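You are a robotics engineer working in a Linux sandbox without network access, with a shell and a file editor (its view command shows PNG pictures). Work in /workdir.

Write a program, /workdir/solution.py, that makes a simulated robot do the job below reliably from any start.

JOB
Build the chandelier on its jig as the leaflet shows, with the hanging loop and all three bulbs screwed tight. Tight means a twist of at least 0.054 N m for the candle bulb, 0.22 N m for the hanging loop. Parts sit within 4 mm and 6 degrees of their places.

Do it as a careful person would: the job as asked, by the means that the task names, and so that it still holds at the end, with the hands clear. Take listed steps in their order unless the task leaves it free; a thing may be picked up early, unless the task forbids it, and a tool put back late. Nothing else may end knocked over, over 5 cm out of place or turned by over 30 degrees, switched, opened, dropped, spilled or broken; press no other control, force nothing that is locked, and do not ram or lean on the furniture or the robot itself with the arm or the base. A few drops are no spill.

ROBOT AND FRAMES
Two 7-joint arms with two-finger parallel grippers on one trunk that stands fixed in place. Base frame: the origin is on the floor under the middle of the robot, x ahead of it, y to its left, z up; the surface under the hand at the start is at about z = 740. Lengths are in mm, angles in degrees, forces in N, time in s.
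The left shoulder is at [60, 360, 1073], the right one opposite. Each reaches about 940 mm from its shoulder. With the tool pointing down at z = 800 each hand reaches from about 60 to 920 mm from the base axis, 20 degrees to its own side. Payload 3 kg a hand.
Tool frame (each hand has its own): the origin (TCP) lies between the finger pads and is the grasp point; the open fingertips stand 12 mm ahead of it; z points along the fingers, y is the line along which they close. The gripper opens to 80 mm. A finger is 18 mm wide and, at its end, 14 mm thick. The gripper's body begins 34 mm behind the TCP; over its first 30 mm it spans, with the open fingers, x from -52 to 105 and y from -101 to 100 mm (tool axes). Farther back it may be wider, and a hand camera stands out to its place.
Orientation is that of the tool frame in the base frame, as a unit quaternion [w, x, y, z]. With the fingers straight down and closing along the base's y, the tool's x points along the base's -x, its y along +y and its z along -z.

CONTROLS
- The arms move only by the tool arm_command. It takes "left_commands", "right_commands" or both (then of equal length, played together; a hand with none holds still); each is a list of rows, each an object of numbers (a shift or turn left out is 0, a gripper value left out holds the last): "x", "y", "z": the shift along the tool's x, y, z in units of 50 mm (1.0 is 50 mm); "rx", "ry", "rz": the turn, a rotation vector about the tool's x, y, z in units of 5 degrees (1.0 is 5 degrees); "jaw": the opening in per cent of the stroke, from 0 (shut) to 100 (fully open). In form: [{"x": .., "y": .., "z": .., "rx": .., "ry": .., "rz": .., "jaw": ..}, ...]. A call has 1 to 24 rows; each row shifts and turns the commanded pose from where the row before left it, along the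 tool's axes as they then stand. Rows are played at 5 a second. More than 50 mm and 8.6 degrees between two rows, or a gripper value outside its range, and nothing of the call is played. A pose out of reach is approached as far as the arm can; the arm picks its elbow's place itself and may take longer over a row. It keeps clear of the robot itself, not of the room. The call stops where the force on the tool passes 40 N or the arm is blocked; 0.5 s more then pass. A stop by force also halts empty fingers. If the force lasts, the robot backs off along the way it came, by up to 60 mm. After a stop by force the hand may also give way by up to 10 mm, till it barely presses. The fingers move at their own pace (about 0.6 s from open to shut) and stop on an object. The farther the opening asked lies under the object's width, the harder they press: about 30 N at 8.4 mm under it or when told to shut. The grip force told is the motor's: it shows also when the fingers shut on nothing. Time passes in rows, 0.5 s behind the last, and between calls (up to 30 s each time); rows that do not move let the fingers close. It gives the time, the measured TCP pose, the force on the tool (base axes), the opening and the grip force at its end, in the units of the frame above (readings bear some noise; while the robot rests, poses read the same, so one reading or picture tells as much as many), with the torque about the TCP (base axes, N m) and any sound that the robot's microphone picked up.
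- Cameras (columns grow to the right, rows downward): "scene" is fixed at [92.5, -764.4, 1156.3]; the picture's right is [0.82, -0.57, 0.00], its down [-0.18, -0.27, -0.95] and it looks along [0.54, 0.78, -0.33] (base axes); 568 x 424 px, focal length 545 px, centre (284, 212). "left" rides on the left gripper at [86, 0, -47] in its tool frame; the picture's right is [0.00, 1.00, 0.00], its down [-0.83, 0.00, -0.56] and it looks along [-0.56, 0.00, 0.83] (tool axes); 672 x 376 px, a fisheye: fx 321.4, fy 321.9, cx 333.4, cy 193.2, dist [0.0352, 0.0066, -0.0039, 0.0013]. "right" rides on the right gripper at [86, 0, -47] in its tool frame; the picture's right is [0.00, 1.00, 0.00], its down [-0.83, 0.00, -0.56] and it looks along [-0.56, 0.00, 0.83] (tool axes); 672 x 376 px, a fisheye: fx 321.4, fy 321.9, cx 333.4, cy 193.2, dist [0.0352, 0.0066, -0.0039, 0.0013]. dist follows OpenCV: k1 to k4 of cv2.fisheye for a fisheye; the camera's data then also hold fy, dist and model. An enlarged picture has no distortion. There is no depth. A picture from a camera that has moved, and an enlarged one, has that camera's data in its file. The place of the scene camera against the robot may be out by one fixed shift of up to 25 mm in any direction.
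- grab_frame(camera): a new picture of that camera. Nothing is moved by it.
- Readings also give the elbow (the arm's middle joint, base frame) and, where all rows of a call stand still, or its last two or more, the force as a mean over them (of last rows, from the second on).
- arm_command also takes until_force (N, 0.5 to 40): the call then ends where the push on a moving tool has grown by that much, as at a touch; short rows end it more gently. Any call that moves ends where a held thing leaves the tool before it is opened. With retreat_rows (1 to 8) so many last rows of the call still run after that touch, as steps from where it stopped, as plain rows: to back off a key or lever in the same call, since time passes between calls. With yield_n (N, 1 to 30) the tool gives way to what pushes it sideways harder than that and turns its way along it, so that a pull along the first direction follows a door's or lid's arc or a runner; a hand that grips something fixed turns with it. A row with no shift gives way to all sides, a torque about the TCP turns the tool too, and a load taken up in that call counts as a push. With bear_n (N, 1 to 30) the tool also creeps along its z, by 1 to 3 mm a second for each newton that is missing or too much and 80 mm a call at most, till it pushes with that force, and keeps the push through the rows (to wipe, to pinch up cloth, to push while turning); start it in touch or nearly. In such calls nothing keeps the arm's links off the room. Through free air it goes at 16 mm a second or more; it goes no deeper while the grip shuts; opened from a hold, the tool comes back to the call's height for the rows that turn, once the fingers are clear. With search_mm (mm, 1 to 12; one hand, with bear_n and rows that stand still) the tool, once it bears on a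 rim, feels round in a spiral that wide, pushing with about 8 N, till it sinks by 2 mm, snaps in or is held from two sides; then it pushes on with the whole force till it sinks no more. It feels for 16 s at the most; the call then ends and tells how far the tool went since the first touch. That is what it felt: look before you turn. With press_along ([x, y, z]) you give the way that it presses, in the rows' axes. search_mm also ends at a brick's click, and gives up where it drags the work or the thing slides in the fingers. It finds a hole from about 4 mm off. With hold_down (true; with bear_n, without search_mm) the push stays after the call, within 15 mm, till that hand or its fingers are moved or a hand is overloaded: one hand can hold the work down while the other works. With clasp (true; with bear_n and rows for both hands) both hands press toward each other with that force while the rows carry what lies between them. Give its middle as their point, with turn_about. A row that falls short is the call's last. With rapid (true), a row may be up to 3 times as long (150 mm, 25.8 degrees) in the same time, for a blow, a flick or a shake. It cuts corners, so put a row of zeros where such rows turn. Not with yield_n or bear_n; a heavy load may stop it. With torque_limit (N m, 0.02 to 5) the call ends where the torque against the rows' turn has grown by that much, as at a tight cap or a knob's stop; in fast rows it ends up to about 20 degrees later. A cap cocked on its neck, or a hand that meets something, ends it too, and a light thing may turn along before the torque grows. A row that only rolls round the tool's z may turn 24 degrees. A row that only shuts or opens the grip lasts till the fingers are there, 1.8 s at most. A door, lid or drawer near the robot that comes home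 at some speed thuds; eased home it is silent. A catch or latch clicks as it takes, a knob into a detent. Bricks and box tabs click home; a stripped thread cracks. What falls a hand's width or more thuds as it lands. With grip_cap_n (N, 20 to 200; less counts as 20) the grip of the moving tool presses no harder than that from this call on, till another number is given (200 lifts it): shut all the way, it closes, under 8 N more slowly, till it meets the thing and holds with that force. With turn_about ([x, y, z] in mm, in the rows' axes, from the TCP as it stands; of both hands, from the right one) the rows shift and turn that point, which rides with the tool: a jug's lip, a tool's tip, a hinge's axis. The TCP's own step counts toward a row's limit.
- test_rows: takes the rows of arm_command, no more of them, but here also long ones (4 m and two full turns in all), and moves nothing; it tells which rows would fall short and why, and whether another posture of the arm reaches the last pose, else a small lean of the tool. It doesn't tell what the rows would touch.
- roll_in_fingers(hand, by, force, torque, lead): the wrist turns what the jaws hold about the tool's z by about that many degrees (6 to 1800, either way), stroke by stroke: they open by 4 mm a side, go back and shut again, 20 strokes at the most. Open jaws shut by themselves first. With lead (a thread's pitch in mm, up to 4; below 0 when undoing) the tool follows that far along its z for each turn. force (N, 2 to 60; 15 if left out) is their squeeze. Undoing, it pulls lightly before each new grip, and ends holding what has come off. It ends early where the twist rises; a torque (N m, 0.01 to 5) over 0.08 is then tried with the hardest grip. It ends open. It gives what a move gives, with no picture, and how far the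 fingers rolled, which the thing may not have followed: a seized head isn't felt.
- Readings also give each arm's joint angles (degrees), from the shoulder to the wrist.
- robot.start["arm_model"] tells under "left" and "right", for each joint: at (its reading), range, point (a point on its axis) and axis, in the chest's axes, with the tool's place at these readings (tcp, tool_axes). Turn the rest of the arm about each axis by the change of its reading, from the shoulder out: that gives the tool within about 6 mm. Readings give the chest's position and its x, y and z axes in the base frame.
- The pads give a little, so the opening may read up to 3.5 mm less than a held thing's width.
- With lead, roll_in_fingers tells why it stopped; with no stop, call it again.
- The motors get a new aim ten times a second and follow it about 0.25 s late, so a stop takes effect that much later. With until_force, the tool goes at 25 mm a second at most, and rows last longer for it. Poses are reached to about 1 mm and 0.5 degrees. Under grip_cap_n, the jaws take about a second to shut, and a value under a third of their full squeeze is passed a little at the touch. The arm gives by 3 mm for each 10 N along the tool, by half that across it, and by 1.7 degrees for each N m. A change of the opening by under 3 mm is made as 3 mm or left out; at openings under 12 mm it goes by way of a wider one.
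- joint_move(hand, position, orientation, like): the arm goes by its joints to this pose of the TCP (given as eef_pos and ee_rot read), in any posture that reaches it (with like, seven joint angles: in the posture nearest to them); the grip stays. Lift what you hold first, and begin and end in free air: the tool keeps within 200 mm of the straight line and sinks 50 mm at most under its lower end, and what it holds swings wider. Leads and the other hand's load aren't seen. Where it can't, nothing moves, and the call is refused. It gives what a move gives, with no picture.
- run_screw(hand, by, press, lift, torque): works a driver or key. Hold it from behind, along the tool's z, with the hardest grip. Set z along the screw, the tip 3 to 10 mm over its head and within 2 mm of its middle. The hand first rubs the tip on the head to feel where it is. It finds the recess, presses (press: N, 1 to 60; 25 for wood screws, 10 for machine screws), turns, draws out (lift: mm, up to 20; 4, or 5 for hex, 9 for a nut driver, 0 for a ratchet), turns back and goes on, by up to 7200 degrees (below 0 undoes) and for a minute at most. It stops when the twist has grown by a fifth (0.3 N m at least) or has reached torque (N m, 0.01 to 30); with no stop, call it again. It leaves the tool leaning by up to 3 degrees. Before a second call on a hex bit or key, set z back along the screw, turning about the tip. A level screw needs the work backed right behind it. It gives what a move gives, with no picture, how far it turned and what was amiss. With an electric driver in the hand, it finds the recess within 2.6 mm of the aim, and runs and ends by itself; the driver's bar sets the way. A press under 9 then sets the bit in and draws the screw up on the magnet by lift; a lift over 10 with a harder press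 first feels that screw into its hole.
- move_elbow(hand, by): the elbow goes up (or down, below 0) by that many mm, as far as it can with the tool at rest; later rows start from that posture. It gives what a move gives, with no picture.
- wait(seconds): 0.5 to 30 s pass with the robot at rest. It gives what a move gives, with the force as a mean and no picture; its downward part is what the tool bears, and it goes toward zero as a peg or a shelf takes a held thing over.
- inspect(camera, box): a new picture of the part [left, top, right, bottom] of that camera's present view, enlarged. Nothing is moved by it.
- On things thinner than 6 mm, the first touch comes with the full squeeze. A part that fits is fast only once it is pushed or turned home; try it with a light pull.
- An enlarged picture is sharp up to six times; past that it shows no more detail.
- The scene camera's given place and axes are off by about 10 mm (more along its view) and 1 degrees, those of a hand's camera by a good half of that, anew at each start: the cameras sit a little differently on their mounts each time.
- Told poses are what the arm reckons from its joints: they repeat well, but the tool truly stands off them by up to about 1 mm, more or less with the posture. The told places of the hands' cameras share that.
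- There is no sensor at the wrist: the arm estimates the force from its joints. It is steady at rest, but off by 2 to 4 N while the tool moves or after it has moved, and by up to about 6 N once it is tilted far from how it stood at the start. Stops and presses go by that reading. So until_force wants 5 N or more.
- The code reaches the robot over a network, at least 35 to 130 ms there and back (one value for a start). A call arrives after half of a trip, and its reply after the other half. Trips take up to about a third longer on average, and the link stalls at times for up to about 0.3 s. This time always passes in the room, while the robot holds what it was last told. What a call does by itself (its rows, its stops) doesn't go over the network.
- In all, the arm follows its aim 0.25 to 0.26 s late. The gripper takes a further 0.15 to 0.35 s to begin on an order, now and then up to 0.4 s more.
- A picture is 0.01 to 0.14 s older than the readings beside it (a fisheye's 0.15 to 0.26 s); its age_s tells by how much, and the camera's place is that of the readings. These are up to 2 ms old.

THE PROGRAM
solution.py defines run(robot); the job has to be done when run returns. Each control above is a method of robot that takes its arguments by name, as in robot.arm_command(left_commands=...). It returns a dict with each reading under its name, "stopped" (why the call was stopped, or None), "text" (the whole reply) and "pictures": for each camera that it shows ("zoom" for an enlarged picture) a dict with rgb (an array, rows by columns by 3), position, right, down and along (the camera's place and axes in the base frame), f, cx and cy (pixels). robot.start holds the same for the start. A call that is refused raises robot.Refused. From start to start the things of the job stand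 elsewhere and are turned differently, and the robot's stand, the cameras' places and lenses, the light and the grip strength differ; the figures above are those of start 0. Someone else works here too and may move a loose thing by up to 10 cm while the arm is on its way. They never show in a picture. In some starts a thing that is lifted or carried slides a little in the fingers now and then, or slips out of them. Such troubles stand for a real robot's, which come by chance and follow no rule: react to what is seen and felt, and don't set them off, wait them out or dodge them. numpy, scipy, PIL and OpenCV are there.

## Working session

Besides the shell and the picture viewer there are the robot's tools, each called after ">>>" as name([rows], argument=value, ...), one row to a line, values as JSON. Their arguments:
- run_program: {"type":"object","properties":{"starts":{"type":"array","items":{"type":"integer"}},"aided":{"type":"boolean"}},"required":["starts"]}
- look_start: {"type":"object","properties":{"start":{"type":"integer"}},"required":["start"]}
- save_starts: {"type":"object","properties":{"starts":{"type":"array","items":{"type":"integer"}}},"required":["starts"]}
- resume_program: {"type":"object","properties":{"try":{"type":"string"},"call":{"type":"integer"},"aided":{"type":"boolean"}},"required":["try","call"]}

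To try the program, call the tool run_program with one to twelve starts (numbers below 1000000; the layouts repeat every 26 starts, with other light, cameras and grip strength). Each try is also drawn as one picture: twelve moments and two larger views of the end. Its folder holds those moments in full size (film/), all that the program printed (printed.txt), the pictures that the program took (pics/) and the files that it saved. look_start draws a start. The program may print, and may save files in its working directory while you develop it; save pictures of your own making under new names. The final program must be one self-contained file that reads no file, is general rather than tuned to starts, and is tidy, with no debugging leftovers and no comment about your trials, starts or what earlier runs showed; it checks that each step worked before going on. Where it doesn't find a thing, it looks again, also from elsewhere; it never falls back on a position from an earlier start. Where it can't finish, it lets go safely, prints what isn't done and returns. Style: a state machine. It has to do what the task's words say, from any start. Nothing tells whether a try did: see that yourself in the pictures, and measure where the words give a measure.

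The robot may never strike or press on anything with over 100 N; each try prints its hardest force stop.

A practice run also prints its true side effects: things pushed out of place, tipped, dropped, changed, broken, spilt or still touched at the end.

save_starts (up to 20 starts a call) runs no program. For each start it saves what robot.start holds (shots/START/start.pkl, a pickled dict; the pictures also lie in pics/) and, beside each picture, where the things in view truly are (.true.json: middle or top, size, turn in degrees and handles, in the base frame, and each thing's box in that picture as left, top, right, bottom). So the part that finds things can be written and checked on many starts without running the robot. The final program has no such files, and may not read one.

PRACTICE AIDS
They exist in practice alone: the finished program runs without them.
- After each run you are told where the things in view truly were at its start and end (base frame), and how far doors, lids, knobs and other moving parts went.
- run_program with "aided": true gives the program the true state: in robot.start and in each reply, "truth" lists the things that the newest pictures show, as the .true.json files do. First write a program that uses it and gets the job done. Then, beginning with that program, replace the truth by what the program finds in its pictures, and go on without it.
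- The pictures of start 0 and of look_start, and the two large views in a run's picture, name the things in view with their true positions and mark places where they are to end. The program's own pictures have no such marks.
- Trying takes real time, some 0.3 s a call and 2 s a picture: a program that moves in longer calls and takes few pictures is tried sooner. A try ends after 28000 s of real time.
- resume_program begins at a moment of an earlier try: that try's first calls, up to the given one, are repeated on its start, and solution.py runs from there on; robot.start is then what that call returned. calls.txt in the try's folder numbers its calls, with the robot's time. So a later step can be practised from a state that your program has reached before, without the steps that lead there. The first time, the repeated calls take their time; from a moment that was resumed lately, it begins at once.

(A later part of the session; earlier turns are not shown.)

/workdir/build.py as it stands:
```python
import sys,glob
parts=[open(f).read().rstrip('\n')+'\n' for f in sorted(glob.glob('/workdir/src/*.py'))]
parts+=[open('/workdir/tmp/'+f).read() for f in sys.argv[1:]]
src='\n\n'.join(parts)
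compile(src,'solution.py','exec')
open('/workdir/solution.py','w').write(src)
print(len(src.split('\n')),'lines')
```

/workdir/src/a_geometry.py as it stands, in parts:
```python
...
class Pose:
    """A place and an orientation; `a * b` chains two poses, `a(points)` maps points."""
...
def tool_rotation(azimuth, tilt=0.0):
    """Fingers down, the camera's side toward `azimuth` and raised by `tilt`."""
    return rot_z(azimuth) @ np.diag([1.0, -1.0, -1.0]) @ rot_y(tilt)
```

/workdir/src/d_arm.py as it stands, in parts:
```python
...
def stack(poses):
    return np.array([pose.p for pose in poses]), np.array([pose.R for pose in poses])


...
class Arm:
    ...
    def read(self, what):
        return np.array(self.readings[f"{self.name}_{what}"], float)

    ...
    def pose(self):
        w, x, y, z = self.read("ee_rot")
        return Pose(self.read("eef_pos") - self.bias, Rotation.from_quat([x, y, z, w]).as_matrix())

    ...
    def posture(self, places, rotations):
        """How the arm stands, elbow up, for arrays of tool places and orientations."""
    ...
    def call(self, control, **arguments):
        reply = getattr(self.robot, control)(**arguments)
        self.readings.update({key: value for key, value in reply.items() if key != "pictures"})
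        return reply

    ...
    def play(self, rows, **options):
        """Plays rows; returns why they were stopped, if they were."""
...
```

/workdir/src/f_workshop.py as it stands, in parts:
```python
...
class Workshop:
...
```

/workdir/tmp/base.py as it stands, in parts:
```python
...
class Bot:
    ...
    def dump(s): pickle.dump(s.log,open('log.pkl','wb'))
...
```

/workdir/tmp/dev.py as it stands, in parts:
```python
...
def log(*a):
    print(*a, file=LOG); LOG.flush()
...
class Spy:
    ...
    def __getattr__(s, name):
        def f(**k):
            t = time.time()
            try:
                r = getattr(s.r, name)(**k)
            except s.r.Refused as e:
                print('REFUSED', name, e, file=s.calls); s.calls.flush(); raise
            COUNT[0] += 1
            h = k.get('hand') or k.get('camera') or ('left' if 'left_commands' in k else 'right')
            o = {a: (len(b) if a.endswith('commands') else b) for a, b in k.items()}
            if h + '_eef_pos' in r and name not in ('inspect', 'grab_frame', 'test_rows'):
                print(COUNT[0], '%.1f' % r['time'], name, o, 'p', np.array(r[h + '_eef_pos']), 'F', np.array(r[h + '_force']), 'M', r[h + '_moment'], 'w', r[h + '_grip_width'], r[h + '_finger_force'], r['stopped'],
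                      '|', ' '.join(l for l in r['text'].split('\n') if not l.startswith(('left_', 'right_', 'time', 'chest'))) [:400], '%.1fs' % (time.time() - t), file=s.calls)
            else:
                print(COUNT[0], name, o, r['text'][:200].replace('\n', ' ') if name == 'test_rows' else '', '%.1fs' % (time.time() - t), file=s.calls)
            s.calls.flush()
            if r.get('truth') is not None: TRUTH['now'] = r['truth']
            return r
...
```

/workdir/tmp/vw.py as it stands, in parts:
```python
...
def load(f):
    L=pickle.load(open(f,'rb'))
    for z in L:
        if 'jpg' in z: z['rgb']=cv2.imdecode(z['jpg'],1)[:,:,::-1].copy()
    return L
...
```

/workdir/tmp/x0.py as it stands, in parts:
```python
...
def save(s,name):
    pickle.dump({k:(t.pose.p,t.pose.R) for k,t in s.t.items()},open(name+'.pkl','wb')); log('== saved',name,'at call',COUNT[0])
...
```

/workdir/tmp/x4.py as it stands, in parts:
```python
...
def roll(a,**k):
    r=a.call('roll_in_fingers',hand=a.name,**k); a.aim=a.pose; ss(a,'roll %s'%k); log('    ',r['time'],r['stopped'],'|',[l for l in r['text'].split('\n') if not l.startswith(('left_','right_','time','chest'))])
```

```bash
cd /workdir; ls runs/024_start1 | grep -v '^v[0-9]' | head -30; head -c 1500 runs/024_start1/calls.txt; echo; sed -n 175,195p runs/024_start1/calls.txt | cut -c1-300; python3 - <<'E'
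import pickle
d=pickle.load(open('shots/0/start.pkl','rb'))
am=d['arm_model']
for k,v in am.items():
    print(k, v)
E
```

```text
calls.txt
calls_dev.txt
dev.txt
film
film.png
fits.pkl
pics
printed.txt
solution.py
st0154.pkl
st0175.pkl
st0179.pkl
st0183.pkl
st0187.pkl
st0191.pkl
st0218.pkl
st0248.pkl
st0276.pkl
st0307.pkl
st0336.pkl
st0348.pkl
st0357.pkl
st0382.pkl
st0553.pkl
st0582.pkl
st0606.pkl
st0634.pkl
st0660.pkl
st0690.pkl
st0722.pkl
1 0.1 s grab_frame
2 6.2 s test_rows
3 9.8 s arm_command
4 10.8 s arm_command
5 11.0 s test_rows
6 14.0 s arm_command
7 15.0 s arm_command
8 16.1 s wait
9 16.3 s inspect
10 16.4 s grab_frame
11 16.7 s test_rows
12 19.7 s arm_command
13 20.7 s arm_command
14 21.8 s wait
15 22.0 s inspect
16 22.1 s grab_frame
17 22.3 s test_rows
18 25.0 s arm_command
19 26.2 s arm_command
20 27.3 s wait
21 27.4 s inspect
22 27.6 s grab_frame
23 27.8 s test_rows
24 30.8 s arm_command
25 31.9 s arm_command
26 33.0 s wait
27 33.1 s inspect
28 33.3 s grab_frame
29 33.5 s test_rows
30 36.3 s arm_command
31 37.4 s arm_command
32 38.5 s wait
33 38.6 s inspect
34 38.8 s grab_frame
35 39.0 s test_rows
36 42.0 s arm_command
37 43.0 s arm_command
38 44.1 s wait
39 44.3 s inspect
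40 44.4 s grab_frame
41 44.6 s test_rows
42 47.5 s arm_command
43 48.5 s arm_command
44 49.6 s wait
45 49.7 s inspect
46 49.9 s grab_frame
47 58.2 s test_rows
48 63.6 s arm_command
49 65.3 s arm_command
50 66.3 s arm_command
51 67.4 s wait
52 67.5 s grab_frame
53 67.7 s test_rows
54 70.9 s arm_command
55 72.0 s arm_command
56 73.1 s wait
57 73.2 s grab_frame
58 73.4 s test_rows
59 76.7 s arm_command
60 77.7 s arm_command
61 78.8 s wait
62 78.9 s grab_frame
63 79.1 s test_rows
64 82.7 s arm_command
65 83.8 s arm_command
66 84.9 s wait
67 85.0 s grab_frame
68 85.2 s test_rows
69 88.4 s arm_command
70 89.4 s arm_command
71 90.5 s wait
72 90.7 s grab_frame
73 90.9 s test_rows
74 94.3 s arm_command
75 95.3 s arm_command
76 95.5 s test_
175 313.2 s inspect
176 316.3 s arm_command
177 316.4 s test_rows
178 321.0 s arm_command
179 322.1 s wait
180 324.9 s arm_command
181 325.0 s test_rows
182 327.4 s arm_command
183 328.5 s wait
184 331.1 s arm_command
185 331.2 s test_rows
186 333.4 s arm_command
187 334.5 s wait
188 337.1 s arm_command
189 337.2 s test_rows
190 339.4 s arm_command
191 340.6 s wait
192 342.7 s arm_command
193 342.9 s test_rows
194 348.3 s arm_command
195 349.5 s arm_command
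left {'at': [5.02, -1.85, 7.52, 122.74, 0.3, 59.17, 12.29], 'range': [[-164.0, 164.0], [-99.0, 99.0], [-164.0, 164.0], [6.0, 174.0], [-164.0, 164.0], [-33.0, 179.0], [-209.0, 119.0]], 'point': [[60.0, 360.0, 0.0], [60.0, 360.0, 0.0], [49.8, 360.9, 315.8], [130.3, 343.0, 318.5], [493.4, 262.8, 192.1], [493.4, 262.8, 192.1], [579.2, 243.9, 85.0]], 'axis': [[0.0, 0.0, -1.0], [0.0876, 0.9962, 0.0], [0.0322, -0.0028, -0.9995], [0.2171, 0.9761, 0.0042], [-0.8381, 0.1842, 0.5135], [0.2145, 0.9767, -0.0002], [0.0012, 0.0, 1.0]], 'slides': [False, False, False, False, False, False, False], 'tcp': [579.1, 243.9, -15.0], 'tool_axes': [[-1.0, 0.0017, 0.0012], [0.0017, 1.0, 0.0], [-0.0012, 0.0, -1.0]]}
right {'at': [11.15, -16.87, 9.95, 128.16, 3.1, 68.46, 19.55], 'range': [[-164.0, 164.0], [-99.0, 99.0], [-164.0, 164.0], [6.0, 174.0], [-164.0, 164.0], [-33.0, 179.0], [-209.0, 119.0]], 'point': [[60.0, -360.0, 0.0], [60.0, -360.0, 0.0], [-30.0, -377.7, 302.4], [43.6, -348.7, 326.0], [407.2, -214.9, 261.9], [407.2, -214.9, 261.9], [490.2, -185.4, 154.9]], 'axis': [[0.0, 0.0, 1.0], [-0.1934, 0.9811, 0.0], [-0.2847, -0.0561, 0.957], [-0.3528, 0.9344, -0.0501], [0.8768, 0.3113, -0.3665], [-0.3346, 0.9424, 0.0001], [0.0005, 0.0003, -1.0]], 'slides': [False, False, False, False, False, False, False], 'tcp': [490.3, -185.3, 54.9], 'tool_axes': [[-1.0, 0.0001, -0.0005], [0.0001, 1.0, 0.0003], [0.0005, 0.0003, -1.0]]}
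```

```bash
cd /workdir; python3 - <<'E'
s=open('tmp/dev.py').read()
s=s.replace("""r[h + '_finger_force'], r['stopped'],""","""r[h + '_finger_force'], r['stopped'], 'q', np.array(r[h + '_joint angles']).round().astype(int).tolist(), 'e', np.array(r[h + '_elbow']).round().astype(int).tolist(),""")
open('tmp/dev.py','w').write(s)
E
cat tmp/cl.py; cat > tmp/pe.py <<'E'
def run(robot):
    st=pickle.load(open('/workdir/runs/024_start1/st0175.pkl','rb'))
    spy=Spy(robot); spy.start=dict(robot.start,**st['start'])
    shop=Workshop(spy)
    def rep(tag,arm):
        po=arm.posture(*stack([arm.pose]))
        print(tag,arm.name,'p',arm.pose.p,'q',arm.read('joint angles'),'e',arm.read('elbow'),'model',po.elbow[0],'bend %.0f roll %.0f'%(po.bend[0],po.roll[0]),'t',arm.readings['time'])
    for arm in shop.arms:
        rep('now',arm)
        for by in (300,-60,60,60):
            try:
                r=arm.call('move_elbow',hand=arm.name,by=by)
                print(' '.join(l for l in r['text'].split('\n') if not l.startswith(('left_', 'right_', 'time', 'chest')))[:300])
            except robot.Refused as e: print('REF',e)
            rep('by %d'%by,arm)
E
python3 build.py dev.py pe.py; python3 tmp/cl.py 024_1 170 196 200
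```

```text
import sys,re,glob
run=glob.glob('/workdir/runs/%s*'%sys.argv[1])[0] if '_' not in sys.argv[1] else '/workdir/runs/'+sys.argv[1].replace('_','_start')
a,b=int(sys.argv[2]),int(sys.argv[3])
for l in open(run+'/calls_dev.txt'):
    w=l.split()
    if not w[0].isdigit(): print(l[:150]); continue
    if a<=int(w[0])<=b:
        l=l.replace("'left_commands': ",'L').replace("'right_commands': ",'R').replace('arm_command ','').replace(' None |','|').replace("'",'')
        l=re.sub(r"\w+ joints allow a turn about the tools z of: \[[^\]]*\]",'',l)
        l=re.sub(r", press_along: \[[^\]]*\]",'',l); l=re.sub(r' +',' ',l); l=re.sub(r' \d+\.\ds$','',l.strip())
        l=l.replace('the force on the tool changed by as much as was asked','FORCE').replace('the torque grew by the amount asked','TORQUE')
        l=re.sub(r"stopped in row (\d+) \(\w+ hand\): ",r'@\1 ',l)
        if 'test_rows' in l and 'every row' in l: continue
        print(l[:int(sys.argv[4]) if len(sys.argv)>4 else 135])
2286 lines
170 inspect {camera: left, box: [247, 278, 429, 376]}
171 308.1 {L2} p [ 390.4 -140.7 768.3] F [-0.3 0.6 1.3] M [-0.12, -0.17, -0.04] w 30.7 24.0| head pan, tilt: [-12.5, 52.0]
172 310.5 {L10, until_force: 5} p [ 390.6 -141. 754.8] F [-0.4 -0.1 1.5] M [-0.02, -0.24, 0.08] w 30.7 24.5 @9 FORCE; the commanded pose now lies on the rows line, as far along as the tool got | head 
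173 311.5 {L1} p [ 390.6 -141. 754.7] F [-0.1 0.1 1.1] M [-0.02, -0.23, 0.08] w 49.6 0.1| head pan, tilt: [-12.5, 52.0]
174 313.1 {L5} p [ 391. -140.7 805.3] F [0.5 0.1 0.6] M [-0.1, -0.06, -0.24] w 49.6 0.0| head pan, tilt: [-12.5, 52.0]
175 inspect {camera: left, box: [263, 172, 411, 363]}
176 316.3 {R1} p [ 300.3 -570.5 1080.3] F [ 1. -0.7 1.7] M [0.03, -0.03, 0.05] w 50.0 0.1| head pan, tilt: [-12.5, 52.0]
178 321.0 {L24} p [340.2 148.7 965.5] F [0.4 0.3 0.6] M [0.02, -0.17, -0.06] w 49.6 0.1 @20 the arm was blocked (forearm on something outside); the commanded pose is now the measured one | the left fo
179 322.1 wait {seconds: 0.5} p [ 300.3 -571. 1080. ] F [0.5 0.5 2. ] M [-0.11, -0.02, 0.06] w 50.0 0.0| the left forearm leant on something, up to 11 N head pan, tilt: [-12.5, 52.0] stops so far: 1
180 324.9 {R1} p [ 300.9 -570.9 1080.4] F [0.8 0.4 2.2] M [-0.08, 0.04, 0.05] w 52.9 0.0| the left forearm leant on something, up to 11 N head pan, tilt: [-12.5, 52.0] stops so far: 1
182 327.4 {L16} p [337.7 148.6 969.6] F [0.2 0.9 0.4] M [-0.14, -0.14, -0.15] w 49.6 0.0 @3 the arm was blocked (forearm on something outside); the commanded pose is now the measured one | the left fo
183 328.5 wait {seconds: 0.5} p [ 300.7 -570.5 1080.6] F [0.9 0.4 0.4] M [-0.16, 0.11, -0.07] w 52.9 0.1| head pan, tilt: [-12.5, 52.0] hardest press of base, trunk or arm so far: 59 N stops so far: 2
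184 331.1 {R1} p [ 300.7 -570.5 1080.6] F [0.9 0.5 0.5] M [-0.15, 0.12, -0.07] w 28.9 0.0| head pan, tilt: [-12.5, 52.0] hardest press of base, trunk or arm so far: 59 N stops so far: 2
186 333.4 {L16} p [335.1 153.8 977.4] F [0.5 0.5 0.5] M [-0.13, -0.08, -0.09] w 49.6 0.0 @4 the arm was blocked (forearm on something outside); the commanded pose is now the measured one | the left fo
187 334.5 wait {seconds: 0.5} p [ 300.6 -570.5 1080.9] F [ 0.8 -0.2 0.7] M [-0.06, -0.01, 0.03] w 28.9 0.1| head pan, tilt: [-12.5, 52.0] hardest press of base, trunk or arm so far: 59 N stops so far:
188 337.1 {R1} p [ 300.6 -570.5 1081. ] F [ 0.8 -0.2 0.6] M [-0.06, -0.02, 0.03] w 50.0 0.0| head pan, tilt: [-12.5, 52.0] hardest press of base, trunk or arm so far: 59 N stops so far: 3
190 339.4 {L16} p [333.7 159.4 984.8] F [ 0.6 -0.1 0.5] M [0.06, 0.11, -0.1] w 49.6 0.0 @4 the arm was blocked (forearm on something outside); the commanded pose is now the measured one | the left for
191 340.6 wait {seconds: 0.5} p [ 300.6 -570.6 1080.9] F [ 0.5 -0.4 1. ] M [-0.09, 0.03, -0.03] w 50.0 0.0| head pan, tilt: [-12.5, 52.0] hardest press of base, trunk or arm so far: 59 N stops so far:
192 342.7 {L1} p [333.5 159.3 985. ] F [ 0.4 -0.2 0.7] M [0.06, 0.1, -0.14] w 34.8 0.0| head pan, tilt: [-12.5, 52.0] hardest press of base, trunk or arm so far: 59 N stops so far: 4
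194 348.3 {L24} p [520.4 249.5 891.5] F [0. 0.1 0.4] M [-0.03, -0.11, -0.11] w 34.8 0.2| head pan, tilt: [-12.5, 52.0] hardest press of base, trunk or arm so far: 59 N stops so far: 4
195 349.5 {L3} p [520.6 249. 889.7] F [ 0.4 -0.1 0.6] M [-0.08, -0.16, -0.04] w 34.8 0.0| head pan, tilt: [-12.5, 52.0] hardest press of base, trunk or arm so far: 59 N stops so far: 4
196 350.6 {L2} p [520.6 248.9 889.7] F [0.4 0. 0.5] M [-0.09, -0.15, -0.03] w 34.8 0.0| head pan, tilt: [-12.5, 52.0] hardest press of base, trunk or arm so far: 59 N stops so far: 4
```

>>> resume_program(try="024_start1", call=177)

```text
start 1: the program ran to its end; ended at 328 s after 8 calls; force stops 0; side effects: none; picture: runs/025_start1/film.png
truly, at the start (base frame, mm): chandelier arm middle [567.0, 110.0, 803.0], turned -180.0 degrees; brass cup middle [369.0, 11.0, 747.0], turned 30.0 degrees; candle sleeve middle [332.0, 201.0, 765.0], turned 12.0 degrees; glass shade middle [688.0, -592.0, 795.0], turned -78.0 degrees; chandelier arm middle [567.0, 180.0, 803.0], turned -180.0 degrees; brass cup middle [610.0, 33.0, 747.0], turned -95.0 degrees; candle sleeve middle [402.0, 103.0, 765.0], turned 18.0 degrees; glass shade middle [655.0, -374.0, 795.0], turned 56.0 degrees; chandelier arm middle [567.0, 250.0, 803.0], turned -180.0 degrees; brass cup middle [425.0, 187.0, 747.0], turned -9.0 degrees; candle sleeve middle [604.0, 333.0, 765.0], turned 63.0 degrees; glass shade middle [418.0, -501.0, 795.0], turned 67.0 degrees; hub cover middle [645.0, -218.0, 755.0], turned 4.0 degrees; stem column middle [425.0, -256.0, 777.0], turned -31.0 degrees; brass collar middle [562.0, -235.0, 752.0], turned 166.0 degrees; candle bulb middle [483.0, 9.0, 757.0], turned 46.0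 degrees
truly, at the end (base frame, mm): chandelier arm middle [567.0, 110.0, 803.0], turned -180.0 degrees; brass cup middle [369.0, 11.0, 747.0], turned 30.0 degrees; candle sleeve middle [332.0, 201.0, 765.0], turned 12.0 degrees; glass shade middle [688.0, -592.0, 795.0], turned -78.0 degrees; chandelier arm middle [567.0, 180.0, 803.0], turned -180.0 degrees; brass cup middle [610.0, 33.0, 747.0], turned -95.0 degrees; candle sleeve middle [402.0, 103.0, 765.0], turned 18.0 degrees; glass shade middle [655.0, -374.0, 795.0], turned 56.0 degrees; chandelier arm middle [567.0, 250.0, 803.0], turned -180.0 degrees; brass cup middle [425.0, 187.0, 747.0], turned -9.0 degrees; candle sleeve middle [604.0, 333.0, 765.0], turned 63.0 degrees; glass shade middle [418.0, -501.0, 795.0], turned 67.0 degrees; hub cover middle [645.0, -218.0, 755.0], turned 4.0 degrees; stem column middle [425.0, -256.0, 777.0], turned -31.0 degrees; brass collar middle [562.0, -235.0, 752.0], turned 166.0 degrees; candle bulb middle [381.0, -137.0, 757.0], turned -104.0 degrees
now left p [ 391.2 -140.8  805. ] q [   4.4   52.5   54.9  111.7  -59.8   49.2 -115. ] e [ 334.   271.2 1228. ] model [ 191.6  160.6 1295.5] bend 31 roll -150 t 316.4
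left hand out of reach, approached as far as the arm can: row 1 head pan, tilt: [-12.5, 52.0]
by 300 left p [ 391.5 -140.9  804.9] q [  39.5   33.9   16.7  115.7  -18.    31.9 -139.4] e [ 232.   188.  1291.1] model [ 191.8  160.6 1295.4] bend 30 roll -151 t 318.2
head pan, tilt: [-12.5, 52.0]
by -60 left p [ 391.3 -140.7  804.6] q [   6.1   50.7   52.8  111.9  -57.3   47.5 -116.3] e [ 328.1  264.8 1235.2] model [ 191.7  160.5 1295.4] bend 30 roll -151 t 319.8
head pan, tilt: [-12.5, 52.0]
by 60 left p [ 391.1 -141.1  804.7] q [  36.    34.7   20.1  115.4  -21.7   32.6 -136.9] e [ 240.   194.  1288.9] model [ 191.7  160.5 1295.3] bend 30 roll -151 t 321.4
left hand out of reach, approached as far as the arm can: row 1 head pan, tilt: [-12.5, 52.0]
by 60 left p [ 391.1 -140.8  804.5] q [  50.    32.7    6.3  116.1   -7.3   30.8 -146.5] e [ 207.   169.9 1295. ] model [ 191.8  160.4 1295.3] bend 31 roll -151 t 322.7
now right p [ 300.2 -570.6 1080.1] q [-11.2 -47.7 -26.3 154.9 -20.6  70.9 -22.8] e [-127.  -359.9 1340.1] model [ -56.3 -258.6 1360.9] bend 67 roll -41 t 322.7
right hand out of reach, approached as far as the arm can: row 1 head pan, tilt: [-12.5, 52.0]
by 300 right p [ 300.6 -570.2 1080. ] q [-26.7 -43.8 -12.8 155.6  -9.8  67.9 -32.6] e [ -91.9 -303.9 1357. ] model [ -56.4 -258.9 1361. ] bend 67 roll -41 t 323.9
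head pan, tilt: [-12.5, 52.0]
by -60 right p [ 300.2 -570.7 1080.2] q [  6.4 -56.4 -39.8 153.5 -33.3  78.  -10.7] e [-161.  -438.1 1301.1] model [ -56.2 -258.6 1361. ] bend 67 roll -41 t 325.5
head pan, tilt: [-12.5, 52.0]
by 60 right p [ 300.4 -570.2 1080.2] q [-26.6 -43.9 -12.9 155.6  -9.9  68.  -32.5] e [ -92.1 -304.  1356. ] model [ -56.5 -258.7 1360.9] bend 67 roll -41 t 327.1
right hand out of reach, approached as far as the arm can: row 1 head pan, tilt: [-12.5, 52.0]
by 60 right p [ 300.2 -570.5 1080.3] q [-26.6 -44.  -13.  155.6 -10.   68.  -32.4] e [ -92.9 -303.8 1356. ] model [ -56.4 -258.6 1360.9] bend 67 roll -41 t 328.0
```

View /workdir/runs/025_start1/film.png

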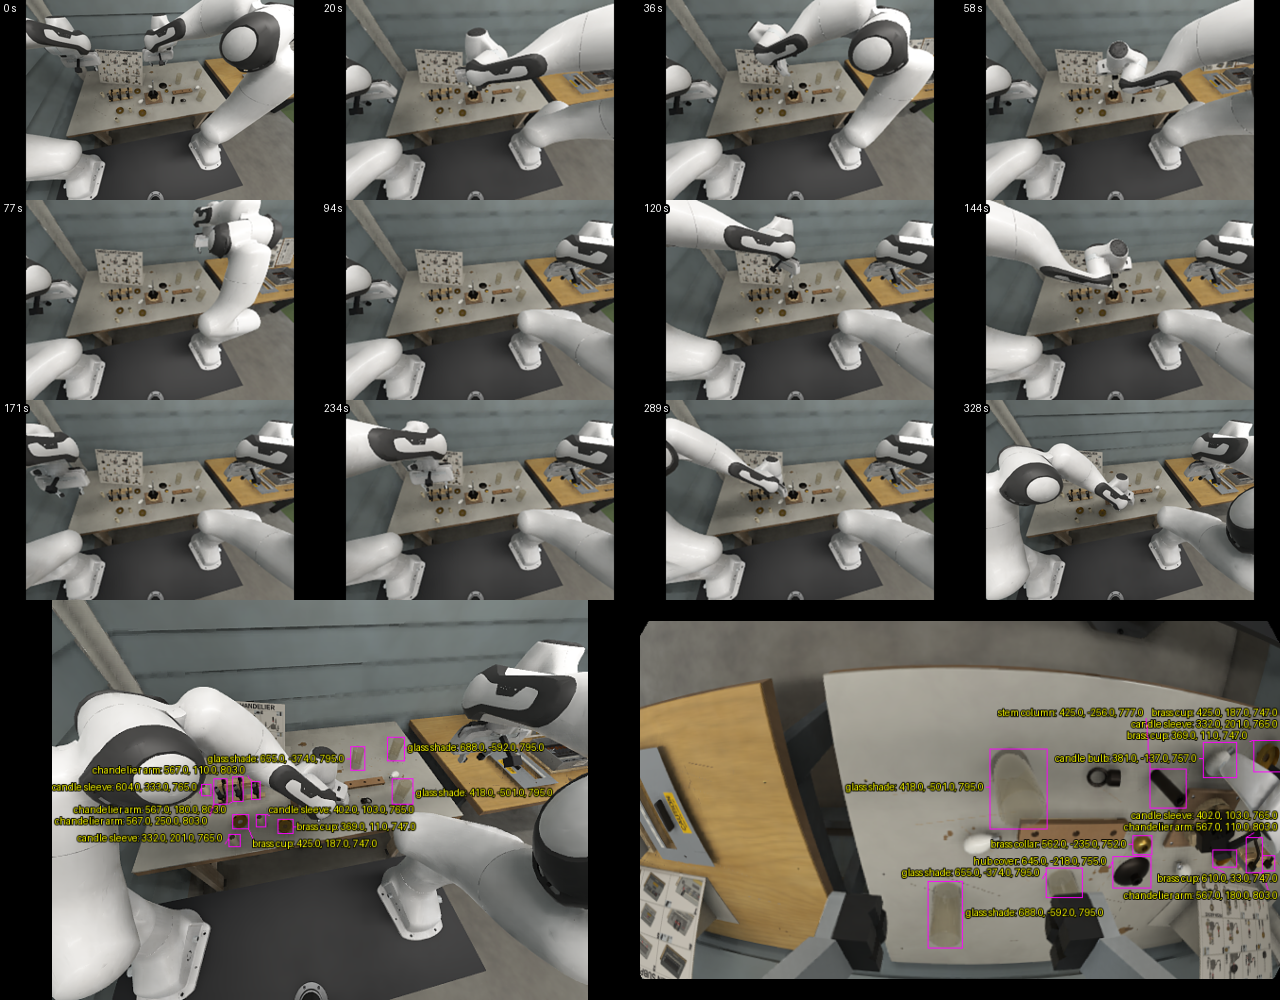

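```bash
cd /workdir; ls runs/025_start1/film; python3 - <<'E'
from PIL import Image
import glob
fs=sorted(glob.glob('runs/025_start1/film/*'))
ims=[Image.open(f) for f in fs]
print([i.size for i in ims][:3])
w,h=ims[0].size
sel=[0,1,2,3,6,7]
o=Image.new('RGB',(w*3,h*2))
for k,i in enumerate(sel): o.paste(ims[i],((k%3)*w,(k//3)*h))
o.thumbnail((1700,1700)); o.save('tmp/a.png')
E
```

```text
00_0s.png
01_20s.png
02_36s.png
03_58s.png
04_77s.png
05_94s.png
06_120s.png
07_144s.png
08_171s.png
09_234s.png
10_289s.png
11_328s.png
[(640, 400), (640, 400), (640, 400)]
```

View /workdir/tmp/a.png

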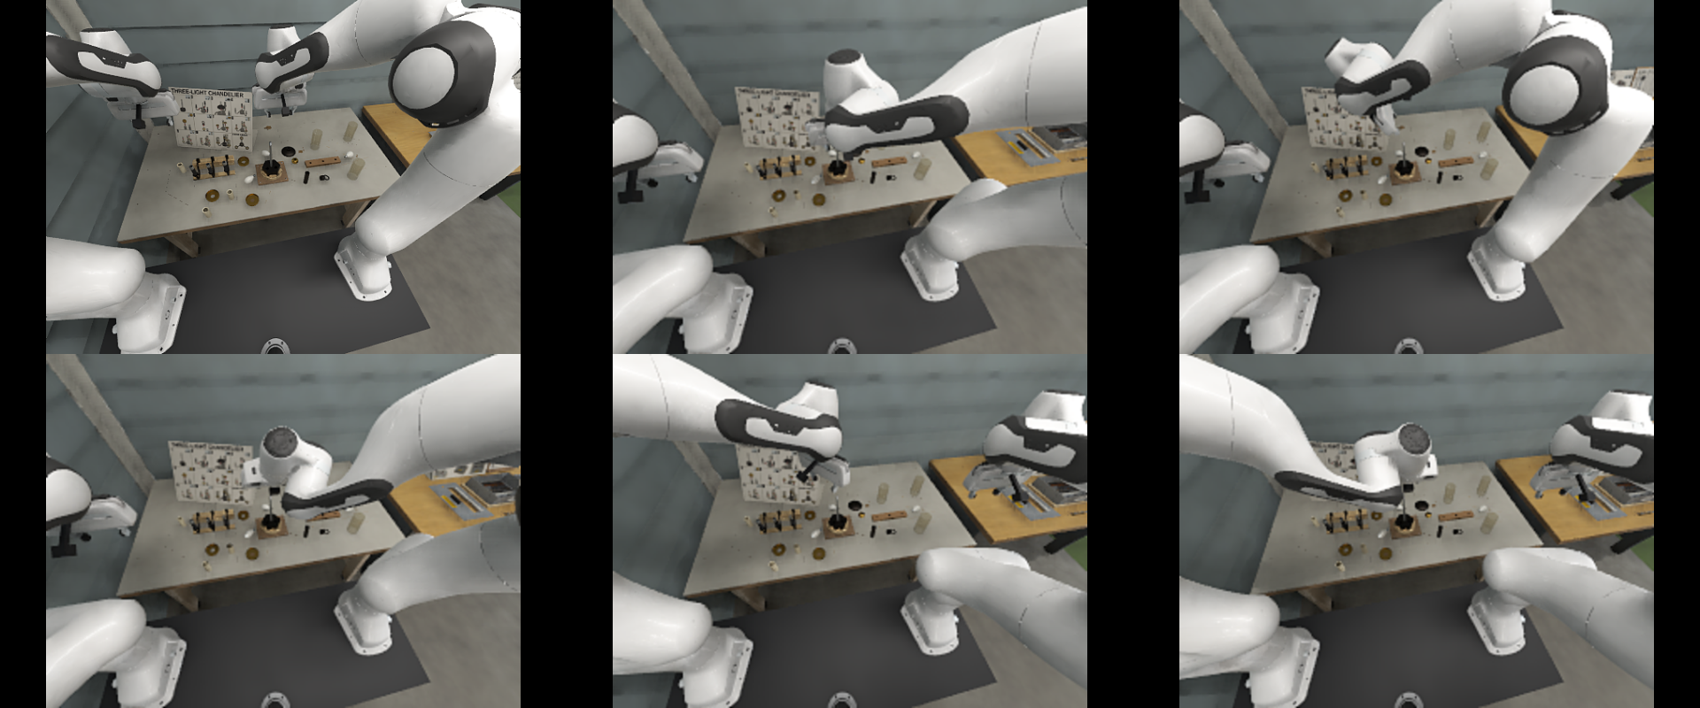

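```bash
cd /workdir; cat > tmp/pe.py <<'E'
def run(robot):
    spy=Spy(robot)
    shop=Workshop(spy); D=[]
    def rep(tag,arm):
        D.append((tag,arm.name,arm.pose.p,arm.pose.R,arm.read('joint angles'),arm.read('elbow')))
        po=arm.posture(*stack([arm.pose]))
        log(tag,arm.name,'p',arm.pose.p,'q',arm.read('joint angles'),'e',arm.read('elbow'),'de',arm.read('elbow')-po.elbow[0],'bend %.0f roll %.0f'%(po.bend[0],po.roll[0]),'t',arm.readings['time'])
    def go(arm,tag,*ways,n=3):
        rows=arm.rows(arm.aim,ways)
        for i in range(0,len(rows),n):
            s=arm.play(rows[i:i+n]); rep(tag,arm)
            if s: log(s)
        arm.aim=arm.pose
    def up(arm):
        arm.call('move_elbow',hand=arm.name,by=300); rep('up',arm)
    L,R=shop.arms
    P=lambda x,y,z,az,t=0:Pose((x,y,z),tool_rotation(az,t))
    go(L,'park',P(300,380,1100,180),n=24)
    a=R
    rep('start',a); up(a)
    go(a,'A',P(550,-50,1050,180)); up(a)
    go(a,'rot+',P(550,-50,1050,260),P(550,-50,1050,340),n=5)
    go(a,'rot-',P(550,-50,1050,260),P(550,-50,1050,180),P(550,-50,1050,110),n=5)
    go(a,'rot0',P(550,-50,1050,180),n=5); up(a)
    go(a,'B',P(300,-550,1080,180),n=5)
    go(a,'still',*[a.aim]*10,n=5)
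    go(a,'C',P(750,-100,1030,180),n=5)
    go(a,'tilt',P(750,-100,1030,180,30),n=5)
    go(a,'D',P(500,0,1030,270,30),n=5)
    go(a,'E',P(400,-300,1030,120,0),n=5)
    go(a,'A',P(550,-50,1050,180),n=5)
    go(a,'B',P(300,-550,1080,180),n=24)
    go(a,'A',P(550,-50,1050,180),n=24)
    pickle.dump((D,robot.start['arm_model']),open('D.pkl','wb'))
E
python3 build.py dev.py pe.py
```

```text
2305 lines
```

>>> run_program(starts=[0], aided=true)

```text
start 0: the program ran to its end; ended at 65 s after 40 calls; force stops 0; side effects: none; picture: runs/026_start0/film.png
truly, at the start (base frame, mm): chandelier arm middle [617.0, 260.0, 803.0], turned -180.0 degrees; brass cup middle [712.0, 140.0, 747.0], turned 62.0 degrees; candle sleeve middle [559.0, 208.0, 765.0], turned 173.0 degrees; glass shade middle [758.0, 26.0, 795.0], turned 4.0 degrees; chandelier arm middle [617.0, 330.0, 803.0], turned -180.0 degrees; brass cup middle [594.0, 505.0, 747.0], turned -76.0 degrees; candle sleeve middle [411.0, -19.0, 765.0], turned 6.0 degrees; glass shade middle [484.0, -97.0, 795.0], turned -119.0 degrees; chandelier arm middle [617.0, 400.0, 803.0], turned -180.0 degrees; brass cup middle [416.0, 482.0, 747.0], turned 149.0 degrees; candle sleeve middle [477.0, 330.0, 765.0], turned 36.0 degrees; glass shade middle [450.0, -208.0, 795.0], turned 84.0 degrees; hub cover middle [676.0, -363.0, 755.0], turned -179.0 degrees; stem column middle [374.0, -183.0, 777.0], turned -20.0 degrees; brass collar middle [614.0, -80.0, 752.0], turned 87.0 degrees; candle bulb middle [419.0, 96.0, 756.0], turned -26.0 degrees
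truly, at the end (base frame, mm): chandelier arm middle [617.0, 260.0, 803.0], turned -180.0 degrees; brass cup middle [712.0, 140.0, 747.0], turned 62.0 degrees; candle sleeve middle [559.0, 208.0, 765.0], turned 173.0 degrees; glass shade middle [758.0, 26.0, 795.0], turned 4.0 degrees; chandelier arm middle [617.0, 330.0, 803.0], turned -180.0 degrees; brass cup middle [594.0, 505.0, 747.0], turned -76.0 degrees; candle sleeve middle [411.0, -19.0, 765.0], turned 6.0 degrees; glass shade middle [484.0, -97.0, 795.0], turned -119.0 degrees; chandelier arm middle [617.0, 400.0, 803.0], turned -180.0 degrees; brass cup middle [416.0, 482.0, 747.0], turned 149.0 degrees; candle sleeve middle [477.0, 330.0, 765.0], turned 36.0 degrees; glass shade middle [450.0, -208.0, 795.0], turned 84.0 degrees; hub cover middle [676.0, -363.0, 755.0], turned -179.0 degrees; stem column middle [374.0, -183.0, 777.0], turned -20.0 degrees; brass collar middle [614.0, -80.0, 752.0], turned 87.0 degrees; candle bulb middle [419.0, 96.0, 756.0], turned -26.0 degrees
```

```bash
cd /workdir; cat $(ls -d runs/026*)/dev.txt | cut -c1-200
```

```text
park left p [ 299.8  379.5 1099.8] q [ -0.9 -62.   -3.  162.3  -2.6  79.6  -1.8] e [-180.8  360.9 1294. ] de [-1.3 21.  -0. ] bend 80 roll -5 t 2.1
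start right p [ 490.1 -184.9 1127.9] q [ 11.2 -16.9  10.  128.1   3.1  68.5  19.6] e [  43.8 -349.  1398.8] de [-5.9 15.3 -0.5] bend 68 roll 22 t 2.1
up right p [ 490.4 -185.4 1127.8] q [ 11.1 -16.9   9.9 128.2   3.1  68.5  19.6] e [  43.8 -349.  1398.8] de [-6.  15.2 -0.5] bend 68 roll 22 t 3.3
A right p [ 534.9  -83.3 1070.1] q [ 14.3   0.6  16.  118.   -0.3  61.7  30.4] e [ 133.8 -318.1 1388.1] de [-0.1 -1.1  0. ] bend 62 roll 30 t 4.5
A right p [ 550.   -50.1 1049.7] q [ 15.8   7.   17.1 113.3  -2.4  60.2  34.1] e [ 166.  -305.2 1377.1] de [ 5.9 -8.5 -0.2] bend 60 roll 32 t 5.4
up right p [ 549.7  -49.8 1049.9] q [ 15.8   6.8  17.1 113.5  -2.3  60.   34. ] e [ 164.8 -304.9 1377. ] de [ 5.2 -7.9 -0.5] bend 60 roll 32 t 6.3
rot+ right p [ 549.8  -49.8 1050. ] q [ 14.    7.   18.9 113.4  -2.5  60.1  -2.4] e [ 166.  -306.  1376.8] de [ 6.4 -8.9 -0.7] bend 60 roll -4 t 8.0
rot+ right p [ 549.8  -49.9 1050.2] q [ 12.2   6.8  20.8 113.7  -2.5  59.6 -38.8] e [ 164.9 -307.1 1378.1] de [ 6.  -9.5  0.3] bend 60 roll -41 t 9.6
rot+ right p [ 550.1  -49.7 1050.2] q [ 10.4   6.9  22.6 113.7  -3.   59.5 -74.7] e [ 166.2 -308.  1378. ] de [  7.4 -10.4   0.1] bend 59 roll -77 t 11.2
rot+ right p [ 549.8  -50.  1050.2] q [   8.5    7.    24.6  113.7   -3.1   59.7 -111.3] e [ 167.2 -309.  1378.1] de [  8.4 -11.3   0.2] bend 60 roll -114 t 12.8
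rot+ right p [ 549.7  -49.9 1050.1] q [   7.8    7.1   25.3  113.6   -3.1   59.8 -125.6] e [ 167.1 -310.1 1377. ] de [  8.2 -12.4  -0.8] bend 60 roll -128 t 13.9
rot- right p [ 550.   -50.2 1050.1] q [  9.9   6.9  23.2 113.7  -3.5  59.7 -88.9] e [ 166.1 -307.9 1378. ] de [  7.3 -10.5   0.2] bend 60 roll -91 t 15.5
rot- right p [ 550.   -50.4 1050. ] q [ 11.9   6.9  21.2 113.5  -3.3  60.  -52.3] e [ 166.  -307.  1376.9] de [ 6.9 -9.7 -0.8] bend 60 roll -54 t 17.1
rot- right p [ 550.   -50.4 1049.9] q [ 13.8   7.   19.2 113.4  -3.   60.2 -16.4] e [ 166.2 -306.1 1377. ] de [ 6.6 -9.2 -0.5] bend 60 roll -18 t 18.8
rot- right p [ 550.   -50.5 1049.7] q [ 15.7   6.9  17.2 113.3  -2.6  60.3  19.8] e [ 165.2 -304.9 1376.9] de [ 5.1 -8.2 -0.3] bend 60 roll 18 t 20.4
rot- right p [ 550.2  -50.6 1050.9] q [ 17.6   6.8  15.2 113.2  -2.2  60.5  57.4] e [ 165.  -303.9 1376.9] de [ 5.  -7.  -0.4] bend 60 roll 56 t 22.1
rot- right p [ 550.   -50.5 1050.5] q [ 19.6   6.6  13.2 113.5  -2.1  60.1  96.5] e [ 163.  -303.  1377.9] de [ 3.6 -5.8  0.3] bend 60 roll 95 t 23.7
rot- right p [ 549.5  -49.9 1049.9] q [ 20.    6.7  12.8 113.5  -2.1  60.1 104.1] e [ 163.  -303.  1377.9] de [ 3.4 -6.2  0.5] bend 60 roll 103 t 24.6
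rot0 right p [ 550.1  -50.5 1049.9] q [ 18.1   6.7  14.7 113.5  -2.2  59.9  64.7] e [ 164.1 -303.7 1378. ] de [ 4.9 -6.4  0.3] bend 60 roll 63 t 26.2
rot0 right p [ 549.6  -50.1 1050.2] q [ 16.7   6.7  16.2 113.6  -2.3  59.8  33.5] e [ 163.9 -305.1 1378.1] de [ 5.  -7.7  0.3] bend 60 roll 32 t 27.6
up right p [ 549.6  -50.1 1050.2] q [ 16.7   6.7  16.2 113.6  -2.3  59.8  33.8] e [ 163.9 -305.1 1378.1] de [ 5.  -7.7  0.3] bend 60 roll 32 t 28.6
B right p [ 453.8 -242.6 1061.9] q [  9.9 -23.4   6.2 144.3   3.3  59.   13.6] e [   8.8 -359.9 1395.9] de [-4.  14.1  0.1] bend 59 roll 16 t 30.2
B right p [ 357.  -434.2 1073.1] q [ -2.7 -46.2 -10.5 158.2  -7.8  67.8  -7. ] e [-111.9 -366.9 1349.8] de [ -9.9 -47.7  -3.7] bend 67 roll -14 t 31.8
B right p [ 300.1 -549.  1080.4] q [-12.6 -49.4 -22.4 156.8 -17.8  71.5 -21.6] e [-133.1 -349.  1336. ] de [-60.2 -93.4 -16.3] bend 69 roll -38 t 33.8
still right p [ 300.1 -549.  1080.4] q [-12.6 -49.4 -22.4 156.8 -17.8  71.5 -21.6] e [-133.1 -349.  1336. ] de [-60.2 -93.4 -16.3] bend 69 roll -38 t 36.2
still right p [ 300.1 -549.  1080.4] q [-12.6 -49.4 -22.4 156.8 -17.8  71.5 -21.6] e [-133.1 -349.  1336. ] de [-60.2 -93.4 -16.3] bend 69 roll -38 t 37.8
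C right p [ 449.8 -399.4 1062.7] q [  2.4 -26.9  -7.7 146.8  -4.1  60.3  -2.2] e [  -9.2 -374.  1392.1] de [ -1.5 -20.6  -0.2] bend 60 roll -5 t 39.5
C right p [ 600.  -250.  1046.4] q [ 10.    2.2   1.5 119.5   0.   58.7  11.7] e [ 153.1 -341.  1386.1] de [0.7 0.3 0.5] bend 59 roll 12 t 41.1
C right p [ 750.1  -99.8 1030.6] q [17.6 38.   4.6 69.1 -2.8 73.3 22.2] e [ 305.  -275.1 1271. ] de [ 2.3 -6.4 -0.4] bend 73 roll 21 t 42.7
tilt right p [ 749.1 -100.6 1029.4] q [ 17.9  61.8   4.9  25.6   0.4 105.7  20.8] e [ 360.  -256.  1150.2] de [ 2.8  0.2 -9.5] bend 104 roll 20 t 44.1
D right p [ 645.6  -60.1 1029.1] q [ 22.9  36.4   9.1  69.8 -10.8  94.3  -5.1] e [ 288.1 -249.  1278.8] de [  6.9 -12.   -0.5] bend 94 roll -8 t 45.9
D right p [ 541.7  -18.2 1029. ] q [ 28.   23.7  15.7  91.5 -21.8  89.3 -26.5] e [ 226.1 -246.9 1331.1] de [ 16.  -17.5  -0.7] bend 88 roll -30 t 47.5
D right p [ 500.3   -1.2 1029.4] q [ 29.8  19.2  18.7  98.7 -25.3  87.  -34.8] e [ 201.  -249.  1345.7] de [ 18.  -17.   -1.3] bend 85 roll -38 t 48.5
E right p [ 473.2  -79.2 1030.1] q [ 25.6   7.3  14.  113.6 -14.3  82.1  -4.4] e [ 158.9 -290.  1375.9] de [ 4.8 -6.4 -0.2] bend 82 roll -6 t 50.2
E right p [ 446.7 -158.  1030.7] q [ 20.6  -6.6   9.3 130.   -5.5  73.5  22.7] e [  96.9 -332.1 1396. ] de [-2.9  4.9 -0.2] bend 74 roll 24 t 51.8
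E right p [ 420.1 -236.8 1031.2] q [ 13.6 -21.8   5.7 146.1   0.6  64.   47.8] e [  17.9 -362.  1396.9] de [-4.1 11.6 -0.1] bend 64 roll 50 t 53.4
E right p [ 397.9 -299.6 1031.6] q [  5.4 -34.5   4.8 157.7   3.2  56.9  68. ] e [ -52.  -364.2 1380. ] de [-2.8 15.5 -0.1] bend 57 roll 71 t 54.8
A right p [ 492.9 -142.3 1042.2] q [ 15.8  -8.9  10.6 133.1   1.7  55.8  47.7] e [  86. -337. 1398.] de [-3.8  8.1  0.2] bend 56 roll 49 t 56.6
A right p [ 549.3  -48.7 1049.3] q [ 19.1   6.9  13.8 113.3  -2.   60.2  33.2] e [ 165.1 -302.9 1377.1] de [ 4.9 -6.6 -0.1] bend 60 roll 32 t 57.8
B right p [ 298.2 -549.4 1079.6] q [ -9.1 -51.3 -25.7 157.  -20.7  72.3 -19.1] e [-142.9 -363.9 1329. ] de [ -68.8 -110.9  -21.8] bend 68 roll -38 t 61.8
A right p [ 549.   -49.7 1049.7] q [ 19.    6.7  13.9 113.5  -1.9  60.   33.7] e [ 164.  -303.  1376.9] de [ 4.7 -6.  -0.7] bend 60 roll 32 t 65.1
```

```bash
cd /workdir; cat > tmp/pq.py <<'E'
def run(robot):
    pickle.dump({k:v for k,v in robot.start.items() if k!='pictures'},open('rd.pkl','wb'))
E
python3 build.py dev.py pq.py; for s in "2 162" "3 193" "4 188" "6 189" "7 372" "1 347"; do set -- $s; python3 tmp/cl.py 024_$1 $2 $2 330; done
```

```text
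2273 lines
162 289.1 {L7, until_force: 8} p [647.5 -52.4 777.2] F [-1.1 0. -0.3] M [-0.03, -0.01, -0.05] w 52.9 0.2 @7 the arm was blocked (forearm on something outside); the commanded pose is now the measured one | the left forearm leant on something, up to 46 N hardest press of base, trunk or arm so far: 45 N stops so far: 1 @7 the arm w
193 349.8 {L7, until_force: 8} p [784.1 48.4 796.3] F [-1.2 2.1 -1.4] M [-0.24, -0.23, 0.11] w 80.1 0.1 @5 the arm was blocked (forearm on something outside); the commanded pose is now the measured one | the left forearm leant on something, up to 46 N hardest press of base, trunk or arm so far: 45 N stops so far: 1 @5 the arm wa
188 321.3 {R7, until_force: 8} p [726.6 61.1 808.1] F [-0.5 -0.9 0. ] M [0.12, -0.01, -0.16] w 42.9 0.0 @6 the arm was blocked (forearm on something outside); the commanded pose is now the measured one | the right forearm leant on something, up to 45 N hardest press of base, trunk or arm so far: 44 N stops so far: 1 @6 the arm w
189 324.1 {R8, until_force: 8} p [746.9 -36.4 782.9] F [ 0.3 0.9 -0.4] M [-0.07, -0.04, 0.04] w 68.2 0.1 @5 the arm was blocked (forearm on something outside); the commanded pose is now the measured one | the right forearm leant on something, up to 42 N hardest press of base, trunk or arm so far: 41 N stops so far: 1 @5 the arm 
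372 599.3 {R8, until_force: 8} p [ 605.9 -227.8 767.6] F [-1.2 -2.3 -1.3] M [0.14, -0.18, 0.1] w 68.0 0.1 @8 the arm was blocked (forearm on something outside); the commanded pose is now the measured one | the right forearm leant on something, up to 45 N hardest press of base, trunk or arm so far: 44 N stops so far: 1 @8 the arm
347 610.0 {R7, until_force: 8} p [ 567. -232.2 780.3] F [ 2.6 0.4 -0.1] M [-0.14, 0.31, -0.01] w 54.0 0.1 @4 the arm was blocked (forearm on something outside); the commanded pose is now the measured one | the right forearm leant on something, up to 58 N head pan, tilt: [-12.5, 52.0] hardest press of base, trunk or arm so far: 5
```

>>> resume_program(try="024_start2", call=162)

```text
start 2: the program ran to its end; ended at 289 s after 0 calls; force stops 0; side effects: lamp hub is still touched; picture: runs/027_start2/film.png
truly, at the start (base frame, mm): chandelier arm middle [617.0, 160.0, 803.0], turned -180.0 degrees; brass cup middle [574.0, 418.0, 747.0], turned 115.0 degrees; candle sleeve middle [552.0, -172.0, 765.0], turned 64.0 degrees; glass shade middle [707.0, -182.0, 795.0], turned -17.0 degrees; chandelier arm middle [617.0, 230.0, 803.0], turned -180.0 degrees; brass cup middle [475.0, 128.0, 747.0], turned -108.0 degrees; candle sleeve middle [375.0, 14.0, 765.0], turned 95.0 degrees; glass shade middle [750.0, -286.0, 795.0], turned -92.0 degrees; chandelier arm middle [617.0, 300.0, 803.0], turned -180.0 degrees; brass cup middle [456.0, 340.0, 747.0], turned -73.0 degrees; candle sleeve middle [435.0, 203.0, 765.0], turned -180.0 degrees; glass shade middle [713.0, -473.0, 795.0], turned 175.0 degrees; hub cover middle [454.0, -28.0, 755.0], turned -17.0 degrees; stem column middle [538.0, -457.0, 777.0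], turned -28.0 degrees; brass collar middle [508.0, -353.0, 752.0], turned 23.0 degrees; candle bulb middle [639.0, -43.0, 757.0], turned -147.0 degrees
truly, at the end (base frame, mm): chandelier arm middle [617.0, 160.0, 803.0], turned -180.0 degrees; brass cup middle [574.0, 418.0, 747.0], turned 115.0 degrees; candle sleeve middle [552.0, -172.0, 765.0], turned 64.0 degrees; glass shade middle [707.0, -182.0, 795.0], turned -17.0 degrees; chandelier arm middle [617.0, 230.0, 803.0], turned -180.0 degrees; brass cup middle [475.0, 128.0, 747.0], turned -108.0 degrees; candle sleeve middle [375.0, 14.0, 765.0], turned 95.0 degrees; glass shade middle [750.0, -286.0, 795.0], turned -92.0 degrees; chandelier arm middle [617.0, 300.0, 803.0], turned -180.0 degrees; brass cup middle [456.0, 340.0, 747.0], turned -73.0 degrees; candle sleeve middle [435.0, 203.0, 765.0], turned -180.0 degrees; glass shade middle [713.0, -473.0, 795.0], turned 175.0 degrees; hub cover middle [454.0, -28.0, 755.0], turned -17.0 degrees; stem column middle [538.0, -457.0, 777.0], turned -28.0 degrees; brass collar middle [508.0, -353.0, 752.0], turned 23.0 degrees; candle bulb middle [639.0, -43.0, 757.0], turned -147.0 degrees
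```

>>> resume_program(try="024_start3", call=193)

```text
start 3: the program ran to its end; ended at 350 s after 0 calls; force stops 0; side effects: lamp hub is still touched; picture: runs/028_start3/film.png
truly, at the start (base frame, mm): chandelier arm middle [717.0, 260.0, 803.0], turned -180.0 degrees; brass cup middle [514.0, 90.0, 747.0], turned 129.0 degrees; candle sleeve middle [818.0, 198.0, 765.0], turned 73.0 degrees; glass shade middle [518.0, -53.0, 795.0], turned 162.0 degrees; chandelier arm middle [717.0, 330.0, 803.0], turned -180.0 degrees; brass cup middle [579.0, 233.0, 747.0], turned 6.0 degrees; candle sleeve middle [546.0, 453.0, 765.0], turned -112.0 degrees; glass shade middle [540.0, -363.0, 795.0], turned 60.0 degrees; chandelier arm middle [717.0, 400.0, 803.0], turned -180.0 degrees; brass cup middle [644.0, 518.0, 747.0], turned 86.0 degrees; candle sleeve middle [735.0, 156.0, 765.0], turned -180.0 degrees; glass shade middle [902.0, -288.0, 795.0], turned 93.0 degrees; hub cover middle [639.0, -72.0, 755.0], turned -80.0 degrees; stem column middle [830.0, -421.0, 777.0], turned -174.0 degrees; brass collar middle [620.0, -418.0, 752.0], turned -70.0 degrees; candle bulb middle [557.0, -182.0, 757.0], turned 34.0 degrees
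truly, at the end (base frame, mm): chandelier arm middle [717.0, 260.0, 803.0], turned -180.0 degrees; brass cup middle [514.0, 90.0, 747.0], turned 129.0 degrees; candle sleeve middle [818.0, 198.0, 765.0], turned 73.0 degrees; glass shade middle [518.0, -53.0, 795.0], turned 162.0 degrees; chandelier arm middle [717.0, 330.0, 803.0], turned -180.0 degrees; brass cup middle [579.0, 233.0, 747.0], turned 6.0 degrees; candle sleeve middle [546.0, 453.0, 765.0], turned -112.0 degrees; glass shade middle [540.0, -363.0, 795.0], turned 60.0 degrees; chandelier arm middle [717.0, 400.0, 803.0], turned -180.0 degrees; brass cup middle [644.0, 518.0, 747.0], turned 86.0 degrees; candle sleeve middle [735.0, 156.0, 765.0], turned -180.0 degrees; glass shade middle [902.0, -288.0, 795.0], turned 93.0 degrees; hub cover middle [804.0, -185.0, 755.0], turned -61.0 degrees; stem column middle [830.0, -421.0, 777.0], turned -174.0 degrees; brass collar middle [620.0, -418.0, 752.0], turned -70.0 degrees; candle bulb middle [557.0, -182.0, 757.0], turned 34.0 degrees
```

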